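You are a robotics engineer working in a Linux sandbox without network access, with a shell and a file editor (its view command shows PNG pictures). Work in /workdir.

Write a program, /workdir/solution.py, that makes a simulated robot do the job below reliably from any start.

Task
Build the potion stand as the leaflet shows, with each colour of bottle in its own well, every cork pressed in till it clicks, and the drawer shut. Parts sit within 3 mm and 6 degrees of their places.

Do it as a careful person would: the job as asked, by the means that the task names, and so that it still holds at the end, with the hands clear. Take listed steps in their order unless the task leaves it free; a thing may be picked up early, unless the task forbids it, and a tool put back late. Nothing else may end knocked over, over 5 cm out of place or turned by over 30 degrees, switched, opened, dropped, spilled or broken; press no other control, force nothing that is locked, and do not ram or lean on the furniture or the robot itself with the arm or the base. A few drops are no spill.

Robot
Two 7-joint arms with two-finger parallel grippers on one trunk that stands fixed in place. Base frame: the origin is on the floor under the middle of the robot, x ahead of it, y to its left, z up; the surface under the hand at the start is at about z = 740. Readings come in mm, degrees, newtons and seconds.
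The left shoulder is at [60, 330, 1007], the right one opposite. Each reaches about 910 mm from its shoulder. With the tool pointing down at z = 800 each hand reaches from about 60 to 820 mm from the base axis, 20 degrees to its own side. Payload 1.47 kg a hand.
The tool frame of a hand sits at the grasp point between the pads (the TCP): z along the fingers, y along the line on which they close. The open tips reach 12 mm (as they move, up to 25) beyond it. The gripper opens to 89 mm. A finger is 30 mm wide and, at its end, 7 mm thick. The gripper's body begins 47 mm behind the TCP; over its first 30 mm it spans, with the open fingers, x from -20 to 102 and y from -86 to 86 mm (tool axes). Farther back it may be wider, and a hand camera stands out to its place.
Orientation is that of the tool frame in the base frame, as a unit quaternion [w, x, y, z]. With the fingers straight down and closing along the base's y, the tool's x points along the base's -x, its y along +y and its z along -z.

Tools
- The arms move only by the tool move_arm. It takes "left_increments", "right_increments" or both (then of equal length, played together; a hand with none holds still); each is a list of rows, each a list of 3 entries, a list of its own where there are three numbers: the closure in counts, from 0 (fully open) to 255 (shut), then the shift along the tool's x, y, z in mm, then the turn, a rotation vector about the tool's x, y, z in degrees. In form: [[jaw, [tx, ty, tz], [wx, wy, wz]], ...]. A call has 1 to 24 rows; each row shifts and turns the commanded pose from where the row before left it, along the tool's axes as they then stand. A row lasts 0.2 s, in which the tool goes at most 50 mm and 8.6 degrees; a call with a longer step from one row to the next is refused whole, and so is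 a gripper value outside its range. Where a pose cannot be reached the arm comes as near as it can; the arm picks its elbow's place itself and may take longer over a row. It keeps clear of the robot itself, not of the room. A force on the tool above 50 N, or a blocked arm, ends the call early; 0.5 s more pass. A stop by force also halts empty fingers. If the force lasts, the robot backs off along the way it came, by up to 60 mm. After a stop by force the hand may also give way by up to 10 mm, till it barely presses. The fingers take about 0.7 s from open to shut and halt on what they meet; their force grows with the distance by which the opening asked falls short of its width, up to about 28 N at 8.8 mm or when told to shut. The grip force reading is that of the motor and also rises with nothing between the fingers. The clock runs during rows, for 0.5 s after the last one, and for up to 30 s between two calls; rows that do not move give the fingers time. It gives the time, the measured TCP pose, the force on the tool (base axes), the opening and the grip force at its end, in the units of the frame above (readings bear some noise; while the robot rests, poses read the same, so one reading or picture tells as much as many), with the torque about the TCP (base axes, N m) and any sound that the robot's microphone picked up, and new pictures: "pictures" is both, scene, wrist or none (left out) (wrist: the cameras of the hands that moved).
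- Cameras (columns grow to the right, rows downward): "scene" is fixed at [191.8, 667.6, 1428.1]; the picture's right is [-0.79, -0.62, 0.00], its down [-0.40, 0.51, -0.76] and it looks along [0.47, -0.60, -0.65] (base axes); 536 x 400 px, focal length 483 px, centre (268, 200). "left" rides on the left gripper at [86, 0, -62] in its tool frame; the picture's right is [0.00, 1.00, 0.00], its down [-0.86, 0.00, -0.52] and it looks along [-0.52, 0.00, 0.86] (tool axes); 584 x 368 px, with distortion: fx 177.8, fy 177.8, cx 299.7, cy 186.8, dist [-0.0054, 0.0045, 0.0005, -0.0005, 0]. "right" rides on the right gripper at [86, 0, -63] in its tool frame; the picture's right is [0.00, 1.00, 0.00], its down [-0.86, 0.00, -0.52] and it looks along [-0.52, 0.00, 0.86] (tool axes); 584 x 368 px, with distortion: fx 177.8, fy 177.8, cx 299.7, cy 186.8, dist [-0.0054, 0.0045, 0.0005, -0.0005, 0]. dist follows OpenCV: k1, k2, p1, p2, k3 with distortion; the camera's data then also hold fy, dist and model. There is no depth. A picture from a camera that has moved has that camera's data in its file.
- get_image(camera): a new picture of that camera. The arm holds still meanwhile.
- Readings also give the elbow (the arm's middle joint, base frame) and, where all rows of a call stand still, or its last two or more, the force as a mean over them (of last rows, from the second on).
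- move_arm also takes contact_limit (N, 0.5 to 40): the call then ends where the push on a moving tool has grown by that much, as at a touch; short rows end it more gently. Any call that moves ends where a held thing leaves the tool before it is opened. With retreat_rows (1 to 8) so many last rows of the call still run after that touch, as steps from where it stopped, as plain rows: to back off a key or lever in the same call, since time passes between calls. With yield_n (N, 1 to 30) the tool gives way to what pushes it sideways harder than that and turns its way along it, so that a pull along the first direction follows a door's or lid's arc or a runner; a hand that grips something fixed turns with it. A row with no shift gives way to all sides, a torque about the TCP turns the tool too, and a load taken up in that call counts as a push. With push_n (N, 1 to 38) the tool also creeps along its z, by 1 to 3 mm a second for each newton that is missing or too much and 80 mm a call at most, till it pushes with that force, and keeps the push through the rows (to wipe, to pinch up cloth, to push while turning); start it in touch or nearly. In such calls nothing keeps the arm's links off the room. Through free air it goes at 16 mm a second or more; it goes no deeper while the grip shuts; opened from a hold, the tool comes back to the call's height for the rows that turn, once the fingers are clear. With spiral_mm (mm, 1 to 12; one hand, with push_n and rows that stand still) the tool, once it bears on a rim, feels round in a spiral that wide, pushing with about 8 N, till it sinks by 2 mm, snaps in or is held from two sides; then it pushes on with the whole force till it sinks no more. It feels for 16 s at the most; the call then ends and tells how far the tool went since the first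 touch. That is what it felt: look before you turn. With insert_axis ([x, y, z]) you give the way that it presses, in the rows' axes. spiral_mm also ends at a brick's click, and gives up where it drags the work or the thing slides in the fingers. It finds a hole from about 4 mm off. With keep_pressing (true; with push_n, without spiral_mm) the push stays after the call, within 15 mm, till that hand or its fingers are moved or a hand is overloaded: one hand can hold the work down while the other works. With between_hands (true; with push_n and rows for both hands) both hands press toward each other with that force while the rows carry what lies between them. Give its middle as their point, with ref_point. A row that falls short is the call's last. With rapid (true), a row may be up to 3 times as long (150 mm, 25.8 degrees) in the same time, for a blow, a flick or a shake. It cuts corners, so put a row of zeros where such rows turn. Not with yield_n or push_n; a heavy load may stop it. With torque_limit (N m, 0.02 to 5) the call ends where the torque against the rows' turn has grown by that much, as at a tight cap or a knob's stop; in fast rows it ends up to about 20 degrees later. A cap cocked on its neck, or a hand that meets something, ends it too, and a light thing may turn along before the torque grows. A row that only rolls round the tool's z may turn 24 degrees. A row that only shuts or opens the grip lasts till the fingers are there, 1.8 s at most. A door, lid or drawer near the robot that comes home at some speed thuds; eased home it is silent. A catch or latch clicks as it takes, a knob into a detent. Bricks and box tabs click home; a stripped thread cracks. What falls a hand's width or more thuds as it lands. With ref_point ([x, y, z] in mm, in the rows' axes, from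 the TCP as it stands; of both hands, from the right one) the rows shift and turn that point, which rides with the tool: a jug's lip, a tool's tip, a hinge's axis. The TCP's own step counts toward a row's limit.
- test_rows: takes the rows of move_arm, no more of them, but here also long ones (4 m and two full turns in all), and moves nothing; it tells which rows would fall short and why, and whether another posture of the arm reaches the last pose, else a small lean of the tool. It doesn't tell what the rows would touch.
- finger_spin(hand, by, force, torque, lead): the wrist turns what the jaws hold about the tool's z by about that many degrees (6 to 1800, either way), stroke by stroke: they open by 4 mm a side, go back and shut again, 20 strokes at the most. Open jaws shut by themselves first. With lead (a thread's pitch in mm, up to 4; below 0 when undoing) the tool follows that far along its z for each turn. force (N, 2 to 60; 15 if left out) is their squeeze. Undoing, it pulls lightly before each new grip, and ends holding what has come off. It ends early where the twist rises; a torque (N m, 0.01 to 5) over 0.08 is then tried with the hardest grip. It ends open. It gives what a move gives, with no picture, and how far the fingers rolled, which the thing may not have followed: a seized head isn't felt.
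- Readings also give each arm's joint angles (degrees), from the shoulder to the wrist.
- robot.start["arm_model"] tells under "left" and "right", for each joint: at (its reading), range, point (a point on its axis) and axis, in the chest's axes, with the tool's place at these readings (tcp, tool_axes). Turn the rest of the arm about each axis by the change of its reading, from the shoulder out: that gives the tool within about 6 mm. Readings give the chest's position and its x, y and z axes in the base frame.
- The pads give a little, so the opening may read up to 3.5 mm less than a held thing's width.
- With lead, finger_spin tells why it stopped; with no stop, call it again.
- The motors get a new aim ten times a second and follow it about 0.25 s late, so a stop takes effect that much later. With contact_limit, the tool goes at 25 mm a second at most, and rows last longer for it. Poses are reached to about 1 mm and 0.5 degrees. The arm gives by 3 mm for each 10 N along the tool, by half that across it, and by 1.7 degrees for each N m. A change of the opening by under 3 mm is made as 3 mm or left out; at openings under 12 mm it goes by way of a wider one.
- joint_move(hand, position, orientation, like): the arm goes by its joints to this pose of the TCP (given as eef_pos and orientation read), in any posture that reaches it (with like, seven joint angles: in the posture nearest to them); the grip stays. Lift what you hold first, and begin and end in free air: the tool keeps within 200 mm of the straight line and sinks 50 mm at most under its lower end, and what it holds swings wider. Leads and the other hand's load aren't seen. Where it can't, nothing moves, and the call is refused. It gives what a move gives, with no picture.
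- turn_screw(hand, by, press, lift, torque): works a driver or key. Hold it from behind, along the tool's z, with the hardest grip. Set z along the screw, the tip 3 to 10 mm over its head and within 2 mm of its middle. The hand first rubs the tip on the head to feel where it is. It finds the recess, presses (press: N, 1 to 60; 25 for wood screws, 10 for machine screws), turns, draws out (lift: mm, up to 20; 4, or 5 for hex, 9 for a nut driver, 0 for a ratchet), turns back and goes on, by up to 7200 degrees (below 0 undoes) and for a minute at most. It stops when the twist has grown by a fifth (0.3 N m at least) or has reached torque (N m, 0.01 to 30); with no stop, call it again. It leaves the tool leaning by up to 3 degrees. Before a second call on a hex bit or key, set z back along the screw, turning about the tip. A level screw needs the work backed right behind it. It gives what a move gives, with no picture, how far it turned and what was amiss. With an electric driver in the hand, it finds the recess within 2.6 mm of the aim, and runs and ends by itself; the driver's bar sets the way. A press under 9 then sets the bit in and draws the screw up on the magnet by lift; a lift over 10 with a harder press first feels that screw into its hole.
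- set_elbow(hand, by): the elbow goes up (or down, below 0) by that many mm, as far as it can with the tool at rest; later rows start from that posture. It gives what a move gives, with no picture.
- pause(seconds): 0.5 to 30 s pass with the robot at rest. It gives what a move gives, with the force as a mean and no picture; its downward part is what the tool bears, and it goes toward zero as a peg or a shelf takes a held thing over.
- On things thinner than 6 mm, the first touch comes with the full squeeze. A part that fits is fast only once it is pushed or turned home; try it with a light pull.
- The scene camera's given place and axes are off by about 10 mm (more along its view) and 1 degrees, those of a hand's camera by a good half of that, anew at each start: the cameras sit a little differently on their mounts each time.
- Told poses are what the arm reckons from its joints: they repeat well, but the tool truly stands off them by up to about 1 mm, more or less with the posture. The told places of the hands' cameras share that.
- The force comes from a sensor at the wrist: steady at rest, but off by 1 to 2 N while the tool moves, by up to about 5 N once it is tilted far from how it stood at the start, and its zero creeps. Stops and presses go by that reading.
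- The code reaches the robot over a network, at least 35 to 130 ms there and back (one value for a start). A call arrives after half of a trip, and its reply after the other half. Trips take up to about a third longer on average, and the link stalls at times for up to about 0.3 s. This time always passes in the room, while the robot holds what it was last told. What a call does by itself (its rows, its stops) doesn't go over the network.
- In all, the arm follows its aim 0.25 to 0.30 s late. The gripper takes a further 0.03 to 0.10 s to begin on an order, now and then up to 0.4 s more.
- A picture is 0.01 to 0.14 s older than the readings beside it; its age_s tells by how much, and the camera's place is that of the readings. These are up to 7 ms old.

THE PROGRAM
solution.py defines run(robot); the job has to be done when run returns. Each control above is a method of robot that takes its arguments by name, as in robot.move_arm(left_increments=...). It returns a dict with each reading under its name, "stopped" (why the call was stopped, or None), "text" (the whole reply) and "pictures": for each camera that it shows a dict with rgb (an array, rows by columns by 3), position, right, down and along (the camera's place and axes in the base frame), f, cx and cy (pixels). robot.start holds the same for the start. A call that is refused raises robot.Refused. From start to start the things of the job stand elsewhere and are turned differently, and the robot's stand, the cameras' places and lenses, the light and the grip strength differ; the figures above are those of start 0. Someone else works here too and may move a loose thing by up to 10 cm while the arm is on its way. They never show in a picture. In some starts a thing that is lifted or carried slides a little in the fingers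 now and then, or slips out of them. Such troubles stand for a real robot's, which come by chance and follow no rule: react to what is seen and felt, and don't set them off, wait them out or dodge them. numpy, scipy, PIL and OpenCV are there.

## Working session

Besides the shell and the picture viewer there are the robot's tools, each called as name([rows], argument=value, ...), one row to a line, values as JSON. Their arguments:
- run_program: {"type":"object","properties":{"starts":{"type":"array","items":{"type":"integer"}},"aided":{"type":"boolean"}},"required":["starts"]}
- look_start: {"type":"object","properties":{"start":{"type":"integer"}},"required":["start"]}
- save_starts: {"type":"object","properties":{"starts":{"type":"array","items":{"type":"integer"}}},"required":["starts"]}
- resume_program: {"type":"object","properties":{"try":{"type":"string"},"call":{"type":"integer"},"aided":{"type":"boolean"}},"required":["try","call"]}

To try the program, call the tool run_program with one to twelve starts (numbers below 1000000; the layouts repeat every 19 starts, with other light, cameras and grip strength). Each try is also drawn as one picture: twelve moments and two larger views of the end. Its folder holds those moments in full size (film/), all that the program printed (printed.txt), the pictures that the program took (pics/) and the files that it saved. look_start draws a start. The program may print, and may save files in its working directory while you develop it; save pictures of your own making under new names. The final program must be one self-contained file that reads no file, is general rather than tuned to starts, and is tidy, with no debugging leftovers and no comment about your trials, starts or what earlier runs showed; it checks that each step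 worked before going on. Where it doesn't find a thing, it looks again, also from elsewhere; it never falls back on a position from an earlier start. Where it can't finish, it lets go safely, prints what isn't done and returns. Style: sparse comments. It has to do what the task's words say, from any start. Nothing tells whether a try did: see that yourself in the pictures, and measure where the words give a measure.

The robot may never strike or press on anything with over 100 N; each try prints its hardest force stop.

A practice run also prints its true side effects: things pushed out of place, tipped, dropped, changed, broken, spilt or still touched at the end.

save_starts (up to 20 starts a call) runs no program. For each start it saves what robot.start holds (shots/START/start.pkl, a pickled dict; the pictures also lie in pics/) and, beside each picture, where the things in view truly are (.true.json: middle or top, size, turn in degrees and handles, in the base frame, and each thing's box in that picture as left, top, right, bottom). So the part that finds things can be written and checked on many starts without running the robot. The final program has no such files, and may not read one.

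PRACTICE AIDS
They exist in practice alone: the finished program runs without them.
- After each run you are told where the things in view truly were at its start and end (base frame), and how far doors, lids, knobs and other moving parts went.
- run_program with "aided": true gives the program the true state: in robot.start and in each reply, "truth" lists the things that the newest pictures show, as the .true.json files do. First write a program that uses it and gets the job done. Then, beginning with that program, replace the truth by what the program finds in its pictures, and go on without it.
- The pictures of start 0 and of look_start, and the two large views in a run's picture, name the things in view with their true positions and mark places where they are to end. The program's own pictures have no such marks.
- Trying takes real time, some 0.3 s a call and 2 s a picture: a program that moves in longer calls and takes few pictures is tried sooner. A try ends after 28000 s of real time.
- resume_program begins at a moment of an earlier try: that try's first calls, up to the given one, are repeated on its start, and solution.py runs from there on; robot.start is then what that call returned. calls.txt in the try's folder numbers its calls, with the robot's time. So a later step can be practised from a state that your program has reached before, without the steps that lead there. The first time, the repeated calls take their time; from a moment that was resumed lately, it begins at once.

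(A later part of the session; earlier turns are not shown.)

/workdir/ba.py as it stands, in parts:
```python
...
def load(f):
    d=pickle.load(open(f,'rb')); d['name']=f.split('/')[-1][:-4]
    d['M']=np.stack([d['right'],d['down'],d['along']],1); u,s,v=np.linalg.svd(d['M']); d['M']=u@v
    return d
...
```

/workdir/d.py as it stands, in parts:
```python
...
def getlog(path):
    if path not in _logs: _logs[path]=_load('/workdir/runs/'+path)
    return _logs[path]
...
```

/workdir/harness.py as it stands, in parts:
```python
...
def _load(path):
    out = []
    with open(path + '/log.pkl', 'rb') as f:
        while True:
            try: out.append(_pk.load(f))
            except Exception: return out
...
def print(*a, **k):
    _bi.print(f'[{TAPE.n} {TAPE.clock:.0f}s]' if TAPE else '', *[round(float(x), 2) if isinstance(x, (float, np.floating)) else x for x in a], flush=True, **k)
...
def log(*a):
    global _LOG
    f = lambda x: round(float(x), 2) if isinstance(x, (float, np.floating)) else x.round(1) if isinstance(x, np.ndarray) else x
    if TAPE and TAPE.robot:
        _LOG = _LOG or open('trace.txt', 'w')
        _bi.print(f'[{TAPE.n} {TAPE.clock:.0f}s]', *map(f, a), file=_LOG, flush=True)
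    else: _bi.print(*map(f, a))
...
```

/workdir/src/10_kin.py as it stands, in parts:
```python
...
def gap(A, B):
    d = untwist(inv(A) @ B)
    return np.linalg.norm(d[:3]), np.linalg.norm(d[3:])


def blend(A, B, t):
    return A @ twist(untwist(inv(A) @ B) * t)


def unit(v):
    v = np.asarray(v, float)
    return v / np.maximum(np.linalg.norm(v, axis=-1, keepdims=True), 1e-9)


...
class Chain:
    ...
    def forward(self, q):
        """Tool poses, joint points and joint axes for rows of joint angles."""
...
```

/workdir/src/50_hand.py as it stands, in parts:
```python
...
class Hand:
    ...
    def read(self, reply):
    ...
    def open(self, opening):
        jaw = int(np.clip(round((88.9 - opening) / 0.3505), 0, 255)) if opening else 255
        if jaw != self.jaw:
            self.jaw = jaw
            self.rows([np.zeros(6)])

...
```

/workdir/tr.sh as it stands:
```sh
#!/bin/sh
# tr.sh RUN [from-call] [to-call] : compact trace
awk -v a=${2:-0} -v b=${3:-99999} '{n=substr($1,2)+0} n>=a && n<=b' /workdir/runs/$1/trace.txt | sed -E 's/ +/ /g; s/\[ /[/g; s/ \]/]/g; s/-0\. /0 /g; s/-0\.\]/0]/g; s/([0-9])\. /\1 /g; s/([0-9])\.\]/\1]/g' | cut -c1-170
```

run_program(starts=[4,1,2,3])

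```text
start 4: the program ran to its end; ended at 1546 s after 1160 calls; force stops 0; side effects: none; picture: runs/017_start4/film.png
truly, at the start (base frame, mm): potion stand base middle [632.0, 23.0, 757.0], turned -90.0 degrees; stepped side middle [662.0, 158.0, 830.0], turned 0.0 degrees; stepped side middle [663.0, -112.0, 830.0], turned 0.0 degrees; three-well shelf middle [488.0, -237.0, 760.0], turned -90.0 degrees; two-well shelf middle [563.0, -237.0, 760.0], turned -90.0 degrees; potions sign middle [713.0, -232.0, 766.0], turned -90.0 degrees; herb drawer middle [638.0, -232.0, 762.0], turned -90.0 degrees; potion bottle middle [438.0, 343.0, 769.0], turned -179.0 degrees; potion bottle middle [720.0, 216.0, 769.0], turned -12.0 degrees; potion bottle middle [570.0, 416.0, 751.0], turned 176.0 degrees; potion bottle middle [449.0, 185.0, 769.0], turned -175.0 degrees; potion bottle middle [557.0, 145.0, 769.0], turned 36.0 degrees; cork middle [505.0, 357.0, 753.0], turned -61.0 degrees; cork middle [438.0, 147.0, 753.0], turned -66.0 degrees; cork middle [700.0, 404.0, 747.0], turned 59.0 degrees; cork middle [492.0, 236.0, 753.0], turned -17.0 degrees
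truly, at the end (base frame, mm): potion stand base middle [643.0, 20.0, 757.0], turned -90.0 degrees; stepped side middle [643.0, 82.0, 836.0], turned 0.0 degrees; stepped side middle [643.0, -42.0, 836.0], turned 0.0 degrees; three-well shelf middle [615.0, 20.0, 799.0], turned 90.0 degrees; two-well shelf middle [657.0, 20.0, 839.0], turned -90.0 degrees; potions sign middle [686.0, 20.0, 917.0], turned -90.0 degrees; herb drawer middle [609.0, 20.0, 776.0], turned -90.0 degrees; potion bottle middle [615.0, 57.0, 821.0], turned -118.0 degrees; potion bottle middle [615.0, 20.0, 821.0], turned -18.0 degrees; potion bottle middle [614.0, -16.0, 821.0], turned 86.0 degrees; potion bottle middle [656.0, 40.0, 861.0], turned 83.0 degrees; potion bottle middle [657.0, 0.0, 861.0], turned 34.0 degrees; cork middle [615.0, 20.0, 848.0], turned -153.0 degrees; cork middle [656.0, 1.0, 888.0], turned -137.0 degrees; cork middle [614.0, -16.0, 848.0], turned 102.0 degrees; cork middle [656.0, 40.0, 888.0], turned 169.0 degrees
[531 800s] the left hand didn't get to its place (out of reach)
[545 814s] the left hand didn't get to its place (out of reach)
[559 828s] the left hand didn't get to its place (out of reach)
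[573 843s] the left hand didn't get to its place (out of reach)
[587 857s] the left hand didn't get to its place (out of reach)
[601 872s] the left hand didn't get to its place (out of reach)
[615 886s] the left hand didn't get to its place (out of reach)
[679 979s] the left hand didn't get to its place (out of reach)
[693 993s] the left hand didn't get to its place (out of reach)
[707 1007s] the left hand didn't get to its place (out of reach)
[721 1021s] the left hand didn't get to its place (out of reach)
[735 1036s] the left hand didn't get to its place (out of reach)
[749 1050s] the left hand didn't get to its place (out of reach)
[763 1064s] the left hand didn't get to its place (out of reach)
[809 1128s] the left hand didn't get to its place (out of reach)
[823 1143s] the left hand didn't get to its place (out of reach)
[837 1157s] the left hand didn't get to its place (out of reach)
[851 1172s] the left hand didn't get to its place (out of reach)
[865 1186s] the left hand didn't get to its place (out of reach)
[879 1200s] the left hand didn't get to its place (out of reach)
[893 1215s] the left hand didn't get to its place (out of reach)
[936 1268s] the left hand didn't get to its place (out of reach)
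[950 1282s] the left hand didn't get to its place (out of reach)
[964 1297s] the left hand didn't get to its place (out of reach)
[978 1311s] the left hand didn't get to its place (out of reach)
[992 1326s] the left hand didn't get to its place (out of reach)
[1006 1340s] the left hand didn't get to its place (out of reach)
[1020 1354s] the left hand didn't get to its place (out of reach)
[1101 1479s] the right hand didn't get to its place (out of reach)
[1115 1494s] the right hand didn't get to its place (out of reach)
[1129 1508s] the right hand didn't get to its place (out of reach)
[1143 1523s] the right hand didn't get to its place (out of reach)
[1157 1537s] the right hand didn't get to its place (out of reach)
[1160 1546s] not done: ['cork of the yellow bottle', 'cork of the pink bottle', 'cork of the green bottle', 'cork of the red bottle', 'cork of the blue bottle']
[1160 1546s] real time 2211.14 cpu 147.28

start 1: the program ran to its end; ended at 1532 s after 1143 calls; force stops 0; side effects: none; picture: runs/017_start1/film.png
truly, at the start (base frame, mm): potion stand base middle [578.0, -104.0, 757.0], turned -88.0 degrees; stepped side middle [603.0, 32.0, 830.0], turned 2.0 degrees; stepped side middle [612.0, -238.0, 830.0], turned 2.0 degrees; three-well shelf middle [442.0, -369.0, 760.0], turned -88.0 degrees; two-well shelf middle [517.0, -366.0, 760.0], turned -88.0 degrees; potions sign middle [667.0, -356.0, 766.0], turned -88.0 degrees; herb drawer middle [592.0, -358.0, 762.0], turned -88.0 degrees; potion bottle middle [643.0, 208.0, 769.0], turned 179.0 degrees; potion bottle middle [538.0, 78.0, 769.0], turned -100.0 degrees; potion bottle middle [375.0, 215.0, 769.0], turned 54.0 degrees; potion bottle middle [550.0,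 239.0, 769.0], turned 75.0 degrees; potion bottle middle [389.0, 54.0, 769.0], turned -112.0 degrees; cork middle [448.0, 163.0, 753.0], turned 129.0 degrees; cork middle [479.0, 3.0, 753.0], turned -4.0 degrees; cork middle [354.0, 263.0, 747.0], turned -66.0 degrees; cork middle [501.0, 136.0, 753.0], turned 77.0 degrees
truly, at the end (base frame, mm): potion stand base middle [587.0, -99.0, 757.0], turned -88.0 degrees; stepped side middle [585.0, -37.0, 836.0], turned 2.0 degrees; stepped side middle [589.0, -161.0, 836.0], turned 2.0 degrees; three-well shelf middle [560.0, -99.0, 799.0], turned -88.0 degrees; two-well shelf middle [602.0, -98.0, 839.0], turned 92.0 degrees; potions sign middle [630.0, -97.0, 917.0], turned -88.0 degrees; herb drawer middle [553.0, -100.0, 776.0], turned -88.0 degrees; potion bottle middle [559.0, -64.0, 821.0], turned -163.0 degrees; potion bottle middle [560.0, -99.0, 821.0], turned -178.0 degrees; potion bottle middle [561.0, -135.0, 821.0], turned 77.0 degrees; potion bottle middle [601.0, -78.0, 861.0], turned 23.0 degrees; potion bottle middle [602.0, -118.0, 861.0], turned -91.0 degrees; cork middle [560.0, -99.0, 848.0], turned -174.0 degrees; cork middle [602.0, -117.0, 888.0], turned 156.0 degrees; cork middle [559.0, -64.0, 848.0], turned 168.0 degrees; cork middle [601.0, -77.0, 888.0], turned 176.0 degrees
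[526 803s] the right hand didn't get to its place (out of reach)
[540 817s] the right hand didn't get to its place (out of reach)
[554 830s] the right hand didn't get to its place (out of reach)
[568 844s] the right hand didn't get to its place (out of reach)
[582 858s] the right hand didn't get to its place (out of reach)
[596 872s] the right hand didn't get to its place (out of reach)
[610 885s] the right hand didn't get to its place (out of reach)
[674 976s] the right hand didn't get to its place (out of reach)
[688 990s] the right hand didn't get to its place (out of reach)
[702 1003s] the right hand didn't get to its place (out of reach)
[703 1004s] the right hand didn't get to its place (out of reach)
[717 1018s] the right hand didn't get to its place (out of reach)
[731 1031s] the right hand didn't get to its place (out of reach)
[745 1044s] the right hand didn't get to its place (out of reach)
[797 1120s] the right hand didn't get to its place (out of reach)
[811 1134s] the right hand didn't get to its place (out of reach)
[812 1135s] the right hand didn't get to its place (out of reach)
[826 1150s] the right hand didn't get to its place (out of reach)
[840 1163s] the right hand didn't get to its place (out of reach)
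[854 1177s] the right hand didn't get to its place (out of reach)
[868 1190s] the right hand didn't get to its place (out of reach)
[938 1286s] the right hand didn't get to its place (out of reach)
[952 1299s] the right hand didn't get to its place (out of reach)
[966 1313s] the right hand didn't get to its place (out of reach)
[980 1327s] the right hand didn't get to its place (out of reach)
[994 1341s] the right hand didn't get to its place (out of reach)
[1008 1355s] the right hand didn't get to its place (out of reach)
[1022 1369s] the right hand didn't get to its place (out of reach)
[1028 1376s] the cork of the blue bottle isn't where it was
[1084 1468s] the right hand didn't get to its place (out of reach)
[1098 1482s] the right hand didn't get to its place (out of reach)
[1112 1496s] the right hand didn't get to its place (out of reach)
[1126 1509s] the right hand didn't get to its place (out of reach)
[1140 1523s] the right hand didn't get to its place (out of reach)
[1143 1532s] not done: ['cork of the yellow bottle', 'cork of the pink bottle', 'cork of the green bottle', 'cork of the red bottle', 'cork of the blue bottle']
[1143 1532s] real time 2313.33 cpu 184.36

start 2: the program ran to its end; ended at 52 s after 30 calls; force stops 0; side effects: none; picture: runs/017_start2/film.png
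truly, at the start (base frame, mm): potion stand base middle [480.0, -121.0, 757.0], turned -89.0 degrees; stepped side middle [506.0, 15.0, 830.0], turned 1.0 degrees; stepped side middle [513.0, -255.0, 830.0], turned 1.0 degrees; three-well shelf middle [341.0, -384.0, 760.0], turned -89.0 degrees; two-well shelf middle [416.0, -382.0, 760.0], turned -89.0 degrees; potions sign middle [566.0, -374.0, 766.0], turned -89.0 degrees; herb drawer middle [491.0, -375.0, 762.0], turned -89.0 degrees; potion bottle middle [397.0, 12.0, 769.0], turned 151.0 degrees; potion bottle middle [283.0, 161.0, 769.0], turned -64.0 degrees; potion bottle middle [247.0, 22.0, 751.0], turned -91.0 degrees; potion bottle middle [312.0, 267.0, 763.0], turned 169.0 degrees; potion bottle middle [284.0, 220.0, 769.0], turned -146.0 degrees; cork middle [413.0, 223.0, 753.0], turned -11.0 degrees; cork middle [501.0, 169.0, 753.0], turned 61.0 degrees; cork middle [366.0, 117.0, 753.0], turned -151.0 degrees; cork middle [589.0, 141.0, 753.0], turned 46.0 degrees
truly, at the end (base frame, mm): potion stand base middle [480.0, -121.0, 757.0], turned -89.0 degrees; stepped side middle [506.0, 15.0, 830.0], turned 1.0 degrees; stepped side middle [513.0, -255.0, 830.0], turned 1.0 degrees; three-well shelf middle [341.0, -384.0, 760.0], turned -89.0 degrees; two-well shelf middle [416.0, -382.0, 760.0], turned -89.0 degrees; potions sign middle [566.0, -374.0, 766.0], turned -89.0 degrees; herb drawer middle [491.0, -375.0, 762.0], turned -89.0 degrees; potion bottle middle [397.0, 12.0, 769.0], turned 151.0 degrees; potion bottle middle [283.0, 161.0, 769.0], turned -64.0 degrees; potion bottle middle [247.0, 22.0, 751.0], turned -91.0 degrees; potion bottle middle [312.0, 267.0, 763.0],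 turned 169.0 degrees; potion bottle middle [284.0, 220.0, 769.0], turned -146.0 degrees; cork middle [413.0, 223.0, 753.0], turned -11.0 degrees; cork middle [501.0, 169.0, 753.0], turned 61.0 degrees; cork middle [366.0, 117.0, 753.0], turned -151.0 degrees; cork middle [589.0, 141.0, 753.0], turned 46.0 degrees
Traceback (most recent call last):
  File "solution.py", line 1857, in run
    try: _run(TAPE)
         ~~~~^^^^^^
  File "solution.py", line 1784, in run
    Builder(robot).build()
    ~~~~~~~~~~~~~~~~~~~~^^
  File "solution.py", line 1767, in build
    self.take_stock()
    ~~~~~~~~~~~~~~~^^
  File "solution.py", line 1310, in take_stock
    views = list(self.survey(carry(self.board.pose, BENCH)))
  File "solution.py", line 967, in survey
    self.park(hand)
    ~~~~~~~~~^^^^^^
  File "solution.py", line 906, in park
    self.travel(hand, pose, may_park=False)
    ~~~~~~~~~~~^^^^^^^^^^^^^^^^^^^^^^^^^^^^
  File "solution.py", line 894, in travel
    raise Trouble(f"no clear way for the {hand.side} hand")
<run_path>.Trouble: no clear way for the left hand

[30 52s] real time 96.59 cpu 56.01

start 3: the program ran to its end; ended at 1418 s after 1055 calls; force stops 0; side effects: none; picture: runs/017_start3/film.png
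truly, at the start (base frame, mm): potion stand base middle [508.0, 25.0, 757.0], turned -94.0 degrees; stepped side middle [548.0, 157.0, 830.0], turned -4.0 degrees; stepped side middle [527.0, -112.0, 830.0], turned -4.0 degrees; three-well shelf middle [343.0, -223.0, 760.0], turned -94.0 degrees; two-well shelf middle [418.0, -229.0, 760.0], turned -94.0 degrees; potions sign middle [567.0, -235.0, 766.0], turned -94.0 degrees; herb drawer middle [493.0, -229.0, 762.0], turned -94.0 degrees; potion bottle middle [469.0, 424.0, 751.0], turned -7.0 degrees; potion bottle middle [454.0, 281.0, 769.0], turned 134.0 degrees; potion bottle middle [597.0, 217.0, 769.0], turned -163.0 degrees; potion bottle middle [388.0, 378.0, 769.0], turned 135.0 degrees; potion bottle middle [477.0, 216.0, 769.0], turned -43.0 degrees; cork middle [424.0, 191.0, 753.0], turned -2.0 degrees; cork middle [338.0, 297.0, 753.0], turned 16.0 degrees; cork middle [378.0, 317.0, 753.0], turned 90.0 degrees; cork middle [595.0, 355.0, 753.0], turned -42.0 degrees
truly, at the end (base frame, mm): potion stand base middle [514.0, 22.0, 757.0], turned -94.0 degrees; stepped side middle [519.0, 83.0, 836.0], turned -5.0 degrees; stepped side middle [509.0, -40.0, 836.0], turned -5.0 degrees; three-well shelf middle [486.0, 24.0, 799.0], turned -94.0 degrees; two-well shelf middle [528.0, 20.0, 839.0], turned 86.0 degrees; potions sign middle [556.0, 18.0, 917.0], turned -94.0 degrees; herb drawer middle [480.0, 24.0, 776.0], turned -94.0 degrees; potion bottle middle [488.0, 60.0, 821.0], turned -154.0 degrees; potion bottle middle [486.0, 24.0, 821.0], turned -69.0 degrees; potion bottle middle [483.0, -13.0, 821.0], turned -45.0 degrees; potion bottle middle [530.0, 40.0, 861.0], turned -55.0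 degrees; potion bottle middle [527.0, 0.0, 861.0], turned -148.0 degrees; cork middle [486.0, 24.0, 848.0], turned 153.0 degrees; cork middle [488.0, 60.0, 847.0], turned 162.0 degrees; cork middle [378.0, 316.0, 753.0], turned 90.0 degrees; cork middle [527.0, 0.0, 887.0], turned -179.0 degrees
[420 652s] the blue bottle isn't where it was
[535 822s] the left hand didn't get to its place (out of reach)
[549 835s] the left hand didn't get to its place (out of reach)
[563 848s] the left hand didn't get to its place (out of reach)
[577 860s] the left hand didn't get to its place (out of reach)
[591 873s] the left hand didn't get to its place (out of reach)
[605 886s] the left hand didn't get to its place (out of reach)
[619 898s] the left hand didn't get to its place (out of reach)
[687 983s] the left hand didn't get to its place (out of reach)
[701 996s] the left hand didn't get to its place (out of reach)
[715 1009s] the left hand didn't get to its place (out of reach)
[729 1022s] the left hand didn't get to its place (out of reach)
[743 1034s] the left hand didn't get to its place (out of reach)
[757 1048s] the left hand didn't get to its place (out of reach)
[771 1060s] the left hand didn't get to its place (out of reach)
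[829 1144s] the left hand didn't get to its place (out of reach)
[843 1157s] the left hand didn't get to its place (out of reach)
[857 1170s] the left hand didn't get to its place (out of reach)
[871 1183s] the left hand didn't get to its place (out of reach)
[885 1196s] the left hand didn't get to its place (out of reach)
[899 1209s] the left hand didn't get to its place (out of reach)
[913 1222s] the left hand didn't get to its place (out of reach)
[968 1301s] the left hand didn't get to its place (out of reach)
[982 1314s] the left hand didn't get to its place (out of reach)
[996 1327s] the left hand didn't get to its place (out of reach)
[1010 1341s] the left hand didn't get to its place (out of reach)
[1024 1354s] the left hand didn't get to its place (out of reach)
[1038 1367s] the left hand didn't get to its place (out of reach)
[1052 1380s] the left hand didn't get to its place (out of reach)
[1052 1380s] no grip for the cork of the blue bottle
[1052 1380s] no grip for the cork of the blue bottle
[1052 1380s] no grip for the cork of the blue bottle
[1052 1380s] no grip for the cork of the blue bottle
[1052 1380s] no grip for the cork of the blue bottle
[1052 1380s] no grip for the cork of the blue bottle
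[1052 1380s] no grip for the cork of the blue bottle
[1052 1380s] no grip for the cork of the blue bottle
[1055 1418s] not done: ['cork of the yellow bottle', 'cork of the pink bottle', 'cork of the green bottle', 'cork of the red bottle', 'cork of the blue bottle']
[1055 1418s] real time 1941.11 cpu 247.62
```

```bash
cd /workdir && ./tr.sh 017_start4 490 546 | grep -v '  *part'; for r in 017_start4 017_start1 017_start3; do echo $r; ./tr.sh $r | grep -i -B1 'click' | grep -v '^--' | cut -c1-110 | head -20; done
```

```text
[498 762s] watch 3.31 [3.8 41.5 0 83.4 59.2 72.4 -120.7]
[502 767s] measure 0.76 2074 0.74 38 [0.2 -0.3 0.5 0.1 0.1 0.2] [0.3 -0.3 0 0.1 -0.5 0.1]
[506 770s] measure 0.76 2165 0.68 44 [-0.1 -0.4 0.5 0.1 0.1 0.1] [-0.7 0.3 0.1 -0.4 0.7 0.2]
[509 776s] peck [-0.2 0.1 -2 0.1 0.1 -0.2] [-0.5 0.4 0.3] False
[511 776s] measure 0.77 2135 0.56 29 [0 -0.4 0.3 0.1 0.1 0] [0.1 0 0.3 -0.3 1.1 0.2]
[511 776s] short [-2.5]
[513 780s] shove l tilt0 az127 cam0.0 room8.0 +2
[519 790s] touch [0.1 0 2.7] [-0.4 0.2 0.6] []
[520 791s] press [0.1 -0.1 2.6] [-0.5 0.2 2] []
[521 792s] press [0.5 -0.4 2.4] [-0.7 0.3 4.4] []
[522 792s] press [0.4 -0.2 2.2] [-1.1 0.3 5.7] []
[523 793s] press [0.5 -0.1 2.2] [-0.9 0.1 7] []
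[524 794s] press [0.8 -0.1 2.1] [-1.5 0.4 8.2] []
[525 795s] press [1.1 -0.2 2.1] [-2 1.2 10.7] []
[526 796s] press [1.3 -0.3 2.1] [-2.4 1 11.7] []
[527 797s] press [1.3 -1 2] [-2.8 1.4 14.1] []
[528 798s] press [1.4 -0.7 1.9] [-3.2 1.1 15.3] []
[529 799s] press [1.1 -0.7 1.8] [-2.9 1.3 16.4] []
[530 800s] press [1.2 -0.9 1.7] [-3.8 1.6 18.8] []
[531 800s] TROUBLE the left hand didn't get to its place (out of reach)
[531 800s] shove l tilt0 az127 cam0.0 room8.0 +2
[533 804s] touch [-0.5 -0.7 2.7] [-0.3 0.3 0.8] []
[534 804s] press [-0.4 -0.7 2.6] [-0.5 0.3 2.1] []
[535 805s] press [0 -1 2.4] [-0.7 0.3 4.5] []
[536 806s] press [-0.3 -0.7 2.2] [-1 0.1 6] []
[537 807s] press [0.1 -0.9 2.3] [-1.5 0.4 7.3] []
[538 808s] press [0.1 -0.9 2.3] [-1.6 0.4 8.3] []
[539 809s] press [0.5 -1.2 2.2] [-2.1 0.6 10.6] []
[540 810s] press [0.7 -1.5 2] [-2.7 0.8 11.8] []
[541 811s] press [0.6 -1.5 1.9] [-3 0.6 14.2] []
[542 812s] press [0.6 -1.6 1.8] [-3.3 0.7 15.4] []
[543 812s] press [0.7 -1.7 1.8] [-3.6 0.9 16.6] []
[544 813s] press [1.1 -1.8 1.7] [-4 1.3 18.7] []
[545 814s] TROUBLE the left hand didn't get to its place (out of reach)
[545 814s] shove l tilt0 az127 cam0.0 room8.0 +2
017_start4
017_start1
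017_start3
```

```bash
cd /workdir && for r in 017_start4 017_start1 017_start3; do echo $r; ./tr.sh $r | grep  'found\|TROUBLE\|peck.*True\|REFUSED\|set down\|no stand' | grep -v "get to its place" | awk '{k=$3 $4 $5 $6; if ($3=="peck") c++; else {if (c) print "  pecks failed:",c; c=0; if (substr($1,2)+0>90 || $4=="cork") print}}' | cut -c1-120 | uniq | head -30; done; ./tr.sh 017_start3 405 440;  ./tr.sh 017_start1 1020 1060 | grep -v 'part\|measure'
```

```text
017_start4
[70 118s] found cork of the yellow bottle [493.3 238.1 752.4] [-0.3 -1 0] 0.73 0.59
[70 118s] found cork of the pink bottle [503.8 355.1 752.4] [0.9 0.5 -0.1] 0.73 0.53
[70 118s] found cork of the green bottle [460.8 94.1 752.5] [1 0 0] 0.68 0.5
[70 118s] found cork of the red bottle [440.2 147.3 752.6] [-0.9 -0.4 0] 0.65 0.41
[70 118s] found cork of the blue bottle [699.1 405.1 746.4] [0.9 -0.5 0.1] 0.61 0.27
  pecks failed: 3
[327 530s] REFUSED right [47.5 38.2 -4.9 115.9 -3.4 -18.8 6.2] [43.2 32.2 -34.7 76.1 -128.4 -41.7 130.6]
[337 541s] REFUSED right [-29.5 23.2 60.2 113.1 -31.6 12.5 9.2] [43.2 32.2 -34.7 76.1 -128.4 -41.7 130.6]
[408 639s] REFUSED left [-8.1 8.4 8.5 131 -43.5 13.7 -6.5] [-4.5 6.8 17.9 133.1 -87.7 -17 66.3]
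[478 736s] REFUSED left [32.6 21.4 -0.6 125 -50.8 60.8 142.5] [25.1 11.8 4.7 113.5 -58.9 24.8 -102.6]
[629 913s] REFUSED right [46.8 28.2 4.7 115.7 -60.5 16.8 -99] [10.7 20 8 121.3 -44.4 -25.2 28]
[1030 1371s] set down l tilt0 az45 cam-0.0 room1.9 +9 [548 163.6 753.2]
[1042 1393s] found cork of the blue bottle [548.4 163.7 750.8] [-0.7 -0.7 -0.1] 0.73 0.58
017_start1
[63 102s] found cork of the yellow bottle [446.1 164 752.6] [0.6 -0.8 -0.1] 0.68 0.54
[63 102s] found cork of the pink bottle [437.2 -76.2 753] [1 0.1 0] 0.64 0.52
[63 102s] found cork of the green bottle [501.2 138 752.6] [-0.3 -1 -0.1] 0.64 0.49
[63 102s] found cork of the red bottle [480.7 3.4 753] [-1 0 0] 0.61 0.47
[63 102s] found cork of the blue bottle [354.2 260.3 746.4] [-0.4 0.9 0] 0.64 0.34
  pecks failed: 4
[384 606s] REFUSED left [2.3 26.6 0.4 117.6 84.1 35.8 -126.5] [49.2 7.6 -10 128 -0.1 -0.3 2]
[428 669s] REFUSED right [66.6 30.2 0.7 111.8 -83.6 32 120] [-8.5 5.1 9.6 120.9 -120.6 -31.8 92.6]
[468 728s] REFUSED right [32.1 39.6 -4.5 96.6 -102.6 -34.6 69.9] [34 4.1 1.8 120.6 -58.9 41.6 -85.1]
[480 741s] REFUSED right [87.6 52.7 -81.5 85.1 -151.9 -46.5 34.9] [34 4.1 1.8 120.6 -58.9 41.6 -85.1]
[626 912s] REFUSED left [46.7 24.8 1.7 113 7.2 -6.3 -71.5] [60.2 32 -2.3 95.6 90.5 -33.4 -66.3]
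[883 1216s] REFUSED left [-33.9 12.2 -1.9 153.9 -114.4 -49.8 17.8] [5.7 13.7 0.5 133.3 -88.6 -5.7 -32.6]
[890 1224s] REFUSED left [5.6 13.9 0.6 132.5 -91.5 -5.9 -29.6] [45.4 15.2 2.8 112.5 -63.2 38.3 -82.7]
[1028 1376s] TROUBLE the cork of the blue bottle isn't where it was
[1036 1395s] found cork of the blue bottle [431.9 -168.2 753.2] [-0.2 1 0] 0.74 0.56
017_start3
[70 133s] found cork of the yellow bottle [424.4 193 752.2] [0 -1 -0.1] 0.64 0.49
[70 133s] found cork of the pink bottle [375.8 317.1 752.2] [1 0 0] 0.63 0.49
[70 133s] found cork of the green bottle [596.4 356 753] [-0.7 -0.8 0] 0.66 0.48
[70 133s] found cork of the red bottle [343.6 73.5 753.1] [-0.9 0.5 0] 0.62 0.46
[70 133s] found cork of the blue bottle [338 299.3 752.3] [0.2 -1 0] 0.62 0.41
  pecks failed: 1
[385 610s] REFUSED left [-3.2 9.7 -5.9 121 -43.3 29 -112.5] [30.4 -3.7 -15.9 129.7 -122.5 -23.8 -77.9]
[420 652s] TROUBLE the blue bottle isn't where it was
[427 665s] found blue bottle [599 216.2 747.9] [-0.1 0 1] 0.55 0.31
[439 692s] REFUSED left [-5.5 15.5 -0.3 114.1 56 61.1 -121.9] [58.9 5.7 4.2 105.5 -45.5 81 111.1]
  pecks failed: 1
[629 913s] REFUSED left [7.6 20.3 -0.5 128.3 -87.9 35.3 132.6] [49.9 -6.5 5.4 111.7 -46 65.6 -92.7]
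[1052 1380s] TROUBLE no grip for the cork of the blue bottle
[407 638s] peck [0.4 0.3 0 0.1 0 0] [0 0.5 0.6] False
[409 638s] part [72 0 0 0 0 0 0]
[409 638s] measure 0.66 1764 0.73 100 [0.3 -0.1 0.4 0 0 0] [-0.2 -0.2 0 0.1 -0.3 0]
[409 638s] short [0.2]
[413 642s] part [65 65 70]
[413 642s] measure 0.66 1971 0.69 148 [0.4 -0.3 0.4 0.1 -0.1 0] [0.1 -0.1 -0.1 0.6 0.2 4.7]
[413 642s] sits red bottle [-0.1 0.3 0.1 0.5 0.3 4.6]
[413 642s] pick blue bottle l tilt44 az-80 cam0.7 room8.0 +16
[420 652s] confirm 0.45 84 [0.2 -0.2 -0.2 -0.7 0 0.4]
[420 652s] confirm 0.46 86 [0.1 -0.2 -0.2 -0.6 0 7.2]
[420 652s] TROUBLE the blue bottle isn't where it was
[427 665s] found blue bottle [599 216.2 747.9] [-0.1 0 1] 0.55 0.31
[427 665s] pick blue bottle l tilt46 az-78 cam0.7 room8.0 +16
[431 675s] confirm 0.5 84 [-0.7 -0.1 -0.1 -0.6 0.3 -1.1]
[434 679s] closed 23.7 23.2 [0.1 0 0.3 -0.1 -0.1 0]
[435 681s] insert l tilt45 az35 cam0.7 room1.0 +4
[439 692s] REFUSED left [-5.5 15.5 -0.3 114.1 56 61.1 -121.9] [58.9 5.7 4.2 105.5 -45.5 81 111.1]
[1020 1367s] press [0.9 0.5 1.8] [-3.5 -2.1 18.4] []
[1021 1368s] press [1.1 0.5 1.6] [-5.2 -2.8 21.4] []
[1022 1369s] TROUBLE the right hand didn't get to its place (out of reach)
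[1022 1369s] pick cork of the blue bottle r tilt0 az-175 cam0.0 room1.8 +16
[1028 1376s] confirm 0.03 40 [0 -0.4 0 0 0 -0.2]
[1028 1376s] confirm 0.16 41 [4.4 7.7 0 0 0 -3.6]
[1028 1376s] TROUBLE the cork of the blue bottle isn't where it was
[1036 1395s] found cork of the blue bottle [431.9 -168.2 753.2] [-0.2 1 0] 0.74 0.56
[1036 1395s] pick cork of the blue bottle r tilt45 az-77 cam0.7 room1.8 +16
[1041 1408s] confirm 0.66 33 [-1 1 0 0 0 0.7]
[1044 1412s] closed 14.8 14.6 [0.2 0.5 -0.4 0.1 0.1 -0.3]
[1045 1414s] insert r tilt45 az82 cam-0.7 room2.3 +9
[1049 1420s] watch 2.72 [37.4 16.4 0 113.3 48.1 41.1 -3.3]
[1060 1436s] peck [0.7 0.5 -1.9 -0.1 0.2 -0.2] [-0.2 -0.2 -0.3] False
```

```bash
cd /workdir && cat > t25.py <<'EOF'
exec(open('d.py').read())
rows=[]
for path in sorted(os.listdir('runs')):
    if path<'011' or not os.path.exists(f'runs/{path}/log.pkl'): continue
    L=_load('runs/'+path); 
    if not L: continue
    ch={s:Chain(L[0],s) for s in('left','right')}; last=L[0]; prev=None
    for n,(nm,k,r) in enumerate(L[1:],1):
        if nm=='joint_move':
            s=k['hand']; o='left' if s=='right' else 'right'
            q0=np.array(last[s+'_joint angles']); q1=np.array(k['like']); key=(tuple(q0.round()),tuple(q1.round()))
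            if key!=prev:
                ok=not isinstance(r,str)
                rows.append(dict(path=path,n=n,s=s,q0=q0,q1=q1,ok=ok,msg=None if ok else r,qe=np.array(r[s+'_joint angles']) if ok else None,dt=r['clock']-last['clock'] if ok else 0,qo=np.array(last[o+'_joint angles']),ch=ch[s],cho=ch[o],text=r['text'][-300:] if ok else ''))
            prev=key
        if isinstance(r,dict) and 'clock' in r and 'left_joint angles' in r: last=r
for r in rows:
    T=r.pop('ch').forward(np.linspace(r['q0'],r['q1'],60))[0]; r.pop('cho'); p=T[:,:3,3]
    d=unit(p[-1]-p[0]); t=np.clip((p-p[0])@d,0,np.linalg.norm(p[-1]-p[0])); r['dev']=np.linalg.norm(p-p[0]-t[:,None]*d,axis=1).max(); r['sink']=min(p[0,2],p[-1,2])-p[:,2].min()
    r['tilt']=np.degrees(np.arccos(-T[:,2,2])); 
pickle.dump(rows,open('jm.pkl','wb'))
ok=[r for r in rows if r['ok']]; no=[r for r in rows if not r['ok']]
_bi.print(len(ok),len(no), 'end-vs-like max', np.percentile([np.abs(r['qe']-r['q1']).max() for r in ok],[50,90,99,100]))
_bi.print('ok dev',np.percentile([r['dev'] for r in ok],[50,90,99,100]),'sink',np.percentile([r['sink'] for r in ok],[50,90,99,100]))
for r in no: _bi.print(r['path'][4:],r['n'],r['s'][0],r['q0'].round().astype(int),r['q1'].round().astype(int),'dev %d sink %d tilt %d %d %d'%(r['dev'],r['sink'],r['tilt'][0],r['tilt'].max(),r['tilt'][-1]),r['msg'][:25])
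_bi.print('ok with low q6')
for r in ok:
    if min(r['q0'][5],r['q1'][5])<15 and np.abs(r['q1']-r['q0']).max()>60: _bi.print(r['path'][4:],r['s'][0],r['q0'].round().astype(int),r['q1'].round().astype(int),'dev %d sink %d dt %.1f'%(r['dev'],r['sink'],r['dt']),np.abs(r['qe']-r['q1']).max().round())
EOF
python t25.py | sed -E 's/ +/ /g' | head -70
```

```text
609 16 end-vs-like max [ 1.1 4.01 9.84 18.76]
ok dev [ 39. 92.21 122.21 126.08] sink [ 0. 2.9 17.08 23.22]
start4 367 l [ -5 21 4 132 -45 -21 26] [ 39 5 6 109 -52 56 92] dev 47 sink 0 tilt 45 45 45 it found no way there; no
start1 384 l [ 2 27 0 118 84 36 -126] [ 49 8 -10 128 0 0 2] dev 15 sink 0 tilt 46 46 44 it found no way there; no
start1 428 r [ 67 30 1 112 -84 32 120] [ -9 5 10 121 -121 -32 93] dev 86 sink 0 tilt 44 46 44 it found no way there; no
start1 468 r [ 32 40 -4 97 -103 -35 70] [ 34 4 2 121 -59 42 -85] dev 81 sink 0 tilt 45 49 44 it found no way there; no
start1 480 r [ 88 53 -82 85 -152 -46 35] [ 34 4 2 121 -59 42 -85] dev 121 sink 68 tilt 45 56 44 it found no way there; no
start1 626 l [ 47 25 2 113 7 -6 -72] [ 60 32 -2 96 91 -33 -66] dev 49 sink 0 tilt 48 63 59 it found no way there; no
start1 883 l [ -34 12 -2 154 -114 -50 18] [ 6 14 1 133 -89 -6 -33] dev 38 sink 21 tilt 44 44 33 it found no way there; no
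start1 890 l [ 6 14 1 132 -92 -6 -30] [ 45 15 3 113 -63 38 -83] dev 43 sink 0 tilt 33 44 44 it found no way there; no
start3 385 l [ -3 10 -6 121 -43 29 -112] [ 30 -4 -16 130 -123 -24 -78] dev 107 sink 0 tilt 33 52 44 it found no way there; no
start3 439 l [ -6 16 0 114 56 61 -122] [ 59 6 4 105 -46 81 111] dev 79 sink 7 tilt 46 46 45 it found no way there; no
start3 629 l [ 8 20 0 128 -88 35 133] [ 50 -6 5 112 -46 66 -93] dev 75 sink 0 tilt 45 51 44 it found no way there; no
start4 327 r [ 48 38 -5 116 -3 -19 6] [ 43 32 -35 76 -128 -42 131] dev 118 sink 0 tilt 44 61 45 it found no way there; no
start4 337 r [-30 23 60 113 -32 12 9] [ 43 32 -35 76 -128 -42 131] dev 73 sink 1 tilt 44 63 45 it found no way there; no
start4 408 l [ -8 8 8 131 -44 14 -6] [ -5 7 18 133 -88 -17 66] dev 37 sink 0 tilt 31 44 44 it found no way there; no
start4 478 l [ 33 21 -1 125 -51 61 142] [ 25 12 5 113 -59 25 -103] dev 29 sink 0 tilt 44 45 45 it found no way there; no
start4 629 r [ 47 28 5 116 -60 17 -99] [ 11 20 8 121 -44 -25 28] dev 23 sink 0 tilt 30 60 60 it found no way there; no
ok with low q6
start9 r [ 54 28 3 91 6 66 -125] [ 46 29 -9 88 -80 -4 -68] dev 58 sink 0 dt 2.6 1.0
start9 r [ 46 29 -9 88 -81 -4 -67] [ 38 30 -22 84 -170 -76 -9] dev 67 sink 13 dt 2.6 1.0
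start9 r [ 41 33 -25 89 -166 -69 -11] [ 29 14 -13 111 -89 -8 57] dev 87 sink 5 dt 2.5 3.0
start9 r [ 30 14 -15 111 -92 -9 60] [ 17 -5 0 135 -8 55 128] dev 96 sink 0 dt 2.4 1.0
start9 r [ 54 28 3 91 6 66 -125] [ 46 29 -9 88 -80 -4 -68] dev 58 sink 0 dt 2.6 1.0
start9 r [ 46 29 -9 88 -81 -4 -67] [ 38 30 -22 84 -170 -76 -9] dev 67 sink 13 dt 2.6 1.0
start9 r [ 41 33 -25 89 -166 -69 -11] [ 29 14 -13 111 -89 -8 57] dev 87 sink 5 dt 2.5 3.0
start9 r [ 30 14 -15 111 -92 -9 60] [ 17 -5 0 135 -8 55 128] dev 96 sink 0 dt 2.4 1.0
start9 l [ 9 4 0 138 -81 -60 130] [ 34 8 1 117 -50 17 137] dev 8 sink 0 dt 2.3 1.0
start9 r [ 38 0 6 128 8 56 -128] [ 49 15 -8 106 -81 -10 -68] dev 103 sink 0 dt 2.8 1.0
start9 r [ 50 15 -8 106 -81 -10 -68] [ 61 31 -21 83 -170 -76 -8] dev 99 sink 8 dt 2.5 1.0
start9 r [ 63 34 -25 87 -166 -70 -12] [ 37 17 -12 110 -83 -11 45] dev 103 sink 6 dt 2.5 2.0
start9 r [ 39 17 -14 110 -81 -11 43] [ 11 0 0 133 0 47 101] dev 110 sink 0 dt 3.0 4.0
start9 l [ 29 -9 2 134 0 55 -105] [ 23 12 11 111 83 -6 -49] dev 86 sink 0 dt 2.4 2.0
start9 l [ 22 12 12 111 86 -6 -51] [ 16 33 20 88 169 -69 9] dev 92 sink 3 dt 2.5 2.0
start9 l [ 15 33 22 88 168 -70 10] [ 24 15 11 106 82 -4 68] dev 101 sink 3 dt 2.7 1.0
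start9 l [ 24 15 11 106 81 -4 68] [ 33 -4 0 124 -7 64 127] dev 103 sink 0 dt 2.5 3.0
start9 l [ 6 2 0 117 34 93 -136] [ 12 16 10 100 101 10 -65] dev 69 sink 0 dt 2.4 4.0
start9 l [ 15 16 6 100 101 10 -65] [ 16 30 21 83 170 -76 8] dev 83 sink 11 dt 2.5 1.0
start9 l [ 12 34 26 88 166 -70 12] [ 22 15 13 106 79 -3 69] dev 103 sink 4 dt 2.7 2.0
start9 l [ 23 15 12 106 78 -2 71] [ 33 -4 0 124 -7 64 127] dev 98 sink 0 dt 2.5 4.0
start9 r [ 54 28 3 91 6 66 -125] [ 46 29 -9 88 -80 -4 -68] dev 58 sink 0 dt 2.6 1.0
start9 r [ 46 29 -9 88 -81 -4 -67] [ 38 30 -22 84 -170 -76 -9] dev 67 sink 13 dt 2.6 1.0
start9 r [ 41 33 -25 89 -166 -69 -11] [ 29 14 -13 111 -89 -8 57] dev 87 sink 5 dt 2.5 3.0
start9 r [ 30 14 -15 111 -92 -9 60] [ 17 -5 0 135 -8 55 128] dev 96 sink 0 dt 2.4 1.0
start1 l [ 52 27 2 114 -61 34 -74] [ 61 39 0 86 37 -16 -49] dev 82 sink 0 dt 6.2 7.0
start1 l [ 63 39 -4 87 32 -15 -42] [ 70 52 -3 58 139 -67 -23] dev 98 sink 0 dt 2.9 3.0
start1 r [-15 -41 0 136 0 86 136] [-22 1 0 135 -38 8 25] dev 50 sink 0 dt 4.0 3.0
start1 r [-18 1 -3 135 -38 8 25] [-29 44 0 134 -77 -72 -88] dev 66 sink 6 dt 3.1 1.0
start1 l [ 67 52 3 59 134 -68 -21] [53 33 1 83 68 -4 9] dev 38 sink 0 dt 2.4 1.0
start1 l [53 33 1 83 68 -5 8] [ 38 13 0 107 0 60 39] dev 43 sink 0 dt 2.2 1.0
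start1 r [-28 24 -1 137 -84 -69 -69] [ 4 7 0 129 -42 -1 -109] dev 27 sink 13 dt 3.0 5.0
start1 r [ -1 8 4 129 -46 0 -105] [ 35 -9 1 122 0 67 -149] dev 17 sink 0 dt 2.3 3.0
start4 l [ -6 40 18 70 110 -24 -36] [-17 33 20 79 170 -78 8] dev 68 sink 15 dt 2.2 2.0
start4 l [-22 37 28 84 164 -72 13] [-18 -2 14 109 83 6 73] dev 115 sink 0 dt 2.8 4.0
start4 l [-22 -2 18 109 84 6 72] [-14 -42 0 136 0 86 136] dev 92 sink 0 dt 2.5 0.0
start4 l [-15 -42 0 136 0 86 136] [ 47 -32 -13 129 57 3 -16] dev 51 sink 0 dt 6.7 1.0
start4 l [ 47 -32 -13 129 56 3 -16] [ 111 -22 -27 122 114 -81 -171] dev 28 sink 0 dt 4.0 5.0
start4 l [ 102 -16 -32 130 109 -63 -166] [ 54 -9 -18 121 4 -65 -2] dev 74 sink 0 dt 4.1 3.0
start4 l [ 57 -9 -20 120 4 -65 -2] [ 3 -1 -1 111 -101 -66 165] dev 79 sink 0 dt 4.2 17.0
start4 l [ 14 39 -15 108 -79 -72 127] [ 0 -1 -8 122 -40 5 131] dev 82 sink 0 dt 2.6 2.0
start4 l [ 2 0 -9 122 -41 5 132] [-14 -42 0 136 0 86 136] dev 76 sink 0 dt 2.4 0.0
start4 l [ -7 -6 -2 134 -31 21 34] [ -3 31 0 132 -64 -45 -71] dev 59 sink 0 dt 3.0 1.0
start4 l [ -4 23 0 130 -74 -42 -58] [ 29 9 1 121 -16 65 -37] dev 64 sink 14 dt 3.0 4.0
start4 r [ 50 38 -5 116 7 -18 0] [ 47 35 -20 96 -61 -30 65] dev 20 sink 0 dt 2.6 3.0
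start4 r [ 44 35 -16 97 -60 -29 62] [ 43 32 -34 76 -129 -42 131] dev 13 sink 0 dt 2.3 2.0
start4 l [ 10 16 2 115 49 41 -96] [ -2 34 0 122 -44 -24 24] dev 55 sink 0 dt 3.2 1.0
start1 l [ 64 12 4 132 -32 26 48] [ 61 6 2 138 17 -2 -42] dev 24 sink 0 dt 2.6 8.0
start1 l [ 52 6 9 139 10 -2 -37] [ 56 -1 2 144 65 -30 -131] dev 32 sink 0 dt 2.6 1.0
start1 l [ 41 19 -1 138 1 -22 2] [-14 -42 0 136 0 86 136] dev 124 sink 0 dt 3.5 1.0
start1 l [ 36 18 3 129 -68 20 -80] [ 48 25 1 113 10 -6 -73] dev 32 sink 0 dt 2.4 2.0/workdir/t25.py:20: RuntimeWarning: invalid value encountered in arccos
  r['tilt']=np.degrees(np.arccos(-T[:,2,2]));
```

```bash
cd /workdir && cat > t26.py <<'EOF'
exec(open('d.py').read())
rows=pickle.load(open('jm.pkl','rb')); out=[]
for r in rows:
    L=getlog(r['path']); ch=Chain(L[0],r['s'])
    last=next(L[k][2] for k in range(r['n']-1,0,-1) if isinstance(L[k][2],dict) and 'left_opening' in L[k][2]) if r['n']>1 else L[0]
    T=ch.forward(np.linspace(r['q0'],r['q1'],60))[0]; g=T[:,2,:3]
    ang=lambda a,b: np.degrees(np.arccos(np.clip(a@b,-1,1)))
    tip=np.minimum(ang(g,g[0]),ang(g,g[-1])).max(); tip0=ang(g,g[0]).max()
    S=np.array([blend(T[0],T[-1],t) for t in np.linspace(0,1,60)])
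    rot=max(min(gap(a,b)[1] for b in S[::4]) for a in T[::4])
    out.append((last[r['s']+'_grasp_force']>10 and last[r['s']+'_opening']>1,r['ok'],round(tip0),round(ang(g[-1],g[0])),round(tip),round(rot),round(r['dev']),round(r['dt'],1),round(np.abs(r['q1']-r['q0']).max()),round(last[r['s']+'_opening'])))
_bi.print('loaded ok tip0 endtip tip rot dev dt dq opening')
for o in sorted([o for o in out if not o[1] or (o[0] and o[2]>12)],key=lambda o:o[2]): _bi.print(*[int(x) if isinstance(x,(bool,np.bool_)) else x for x in o])
EOF
python t26.py
```

```text
loaded ok tip0 endtip tip rot dev dt dq opening
1 0 5 0 5 5 86 0 75 24
1 0 9 0 9 9 47 0 77 24
1 1 14 0 13 95 51 3.6 138 24
1 1 15 0 15 101 24 3.5 140 24
1 1 16 0 16 16 13 4.1 173 38
1 1 16 0 16 16 13 4.1 173 38
1 1 16 0 16 92 14 4.2 174 38
1 0 18 1 16 17 15 0 129 24
1 0 18 0 18 19 118 0 125 24
1 0 19 12 7 13 108 0 79 23
1 0 19 0 19 20 74 0 121 24
1 1 20 20 10 4 20 2.6 68 24
1 1 20 20 10 4 13 2.3 70 24
1 0 25 0 25 28 121 0 120 15
1 1 27 27 13 4 36 7.0 53 24
1 1 29 29 16 3 31 2.1 57 24
1 1 31 1 31 147 23 5.3 227 24
1 1 33 0 33 137 7 5.9 260 23
1 1 36 36 20 9 30 2.4 72 24
1 0 39 39 21 9 37 0 73 24
1 0 43 43 22 4 43 0 53 15
1 1 47 47 26 9 29 2.4 69 24
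1 0 52 52 28 4 50 0 83 15
1 0 58 3 57 58 79 0 233 24
1 0 64 64 33 3 38 0 50 15
1 1 66 66 34 2 33 2.4 78 15
1 1 79 79 40 16 75 2.3 77 23
1 0 90 90 62 30 82 0 155 15
1 1 90 90 56 29 67 3.8 136 15
1 1 90 90 48 24 27 2.9 97 15
1 1 90 90 58 99 18 5.6 223 14
1 0 90 90 63 103 76 0 225 14
1 1 90 90 45 19 80 3.4 136 15
1 1 90 90 46 10 40 3.8 140 14
1 1 90 90 47 31 39 2.9 97 23
1 0 90 90 55 117 30 0 245 14
1 0 90 90 57 9 23 0 127 15
1 1 90 90 51 32 53 3.4 106 14
1 1 90 90 51 25 75 3.6 106 14
1 1 90 90 55 7 34 4.0 102 14
```

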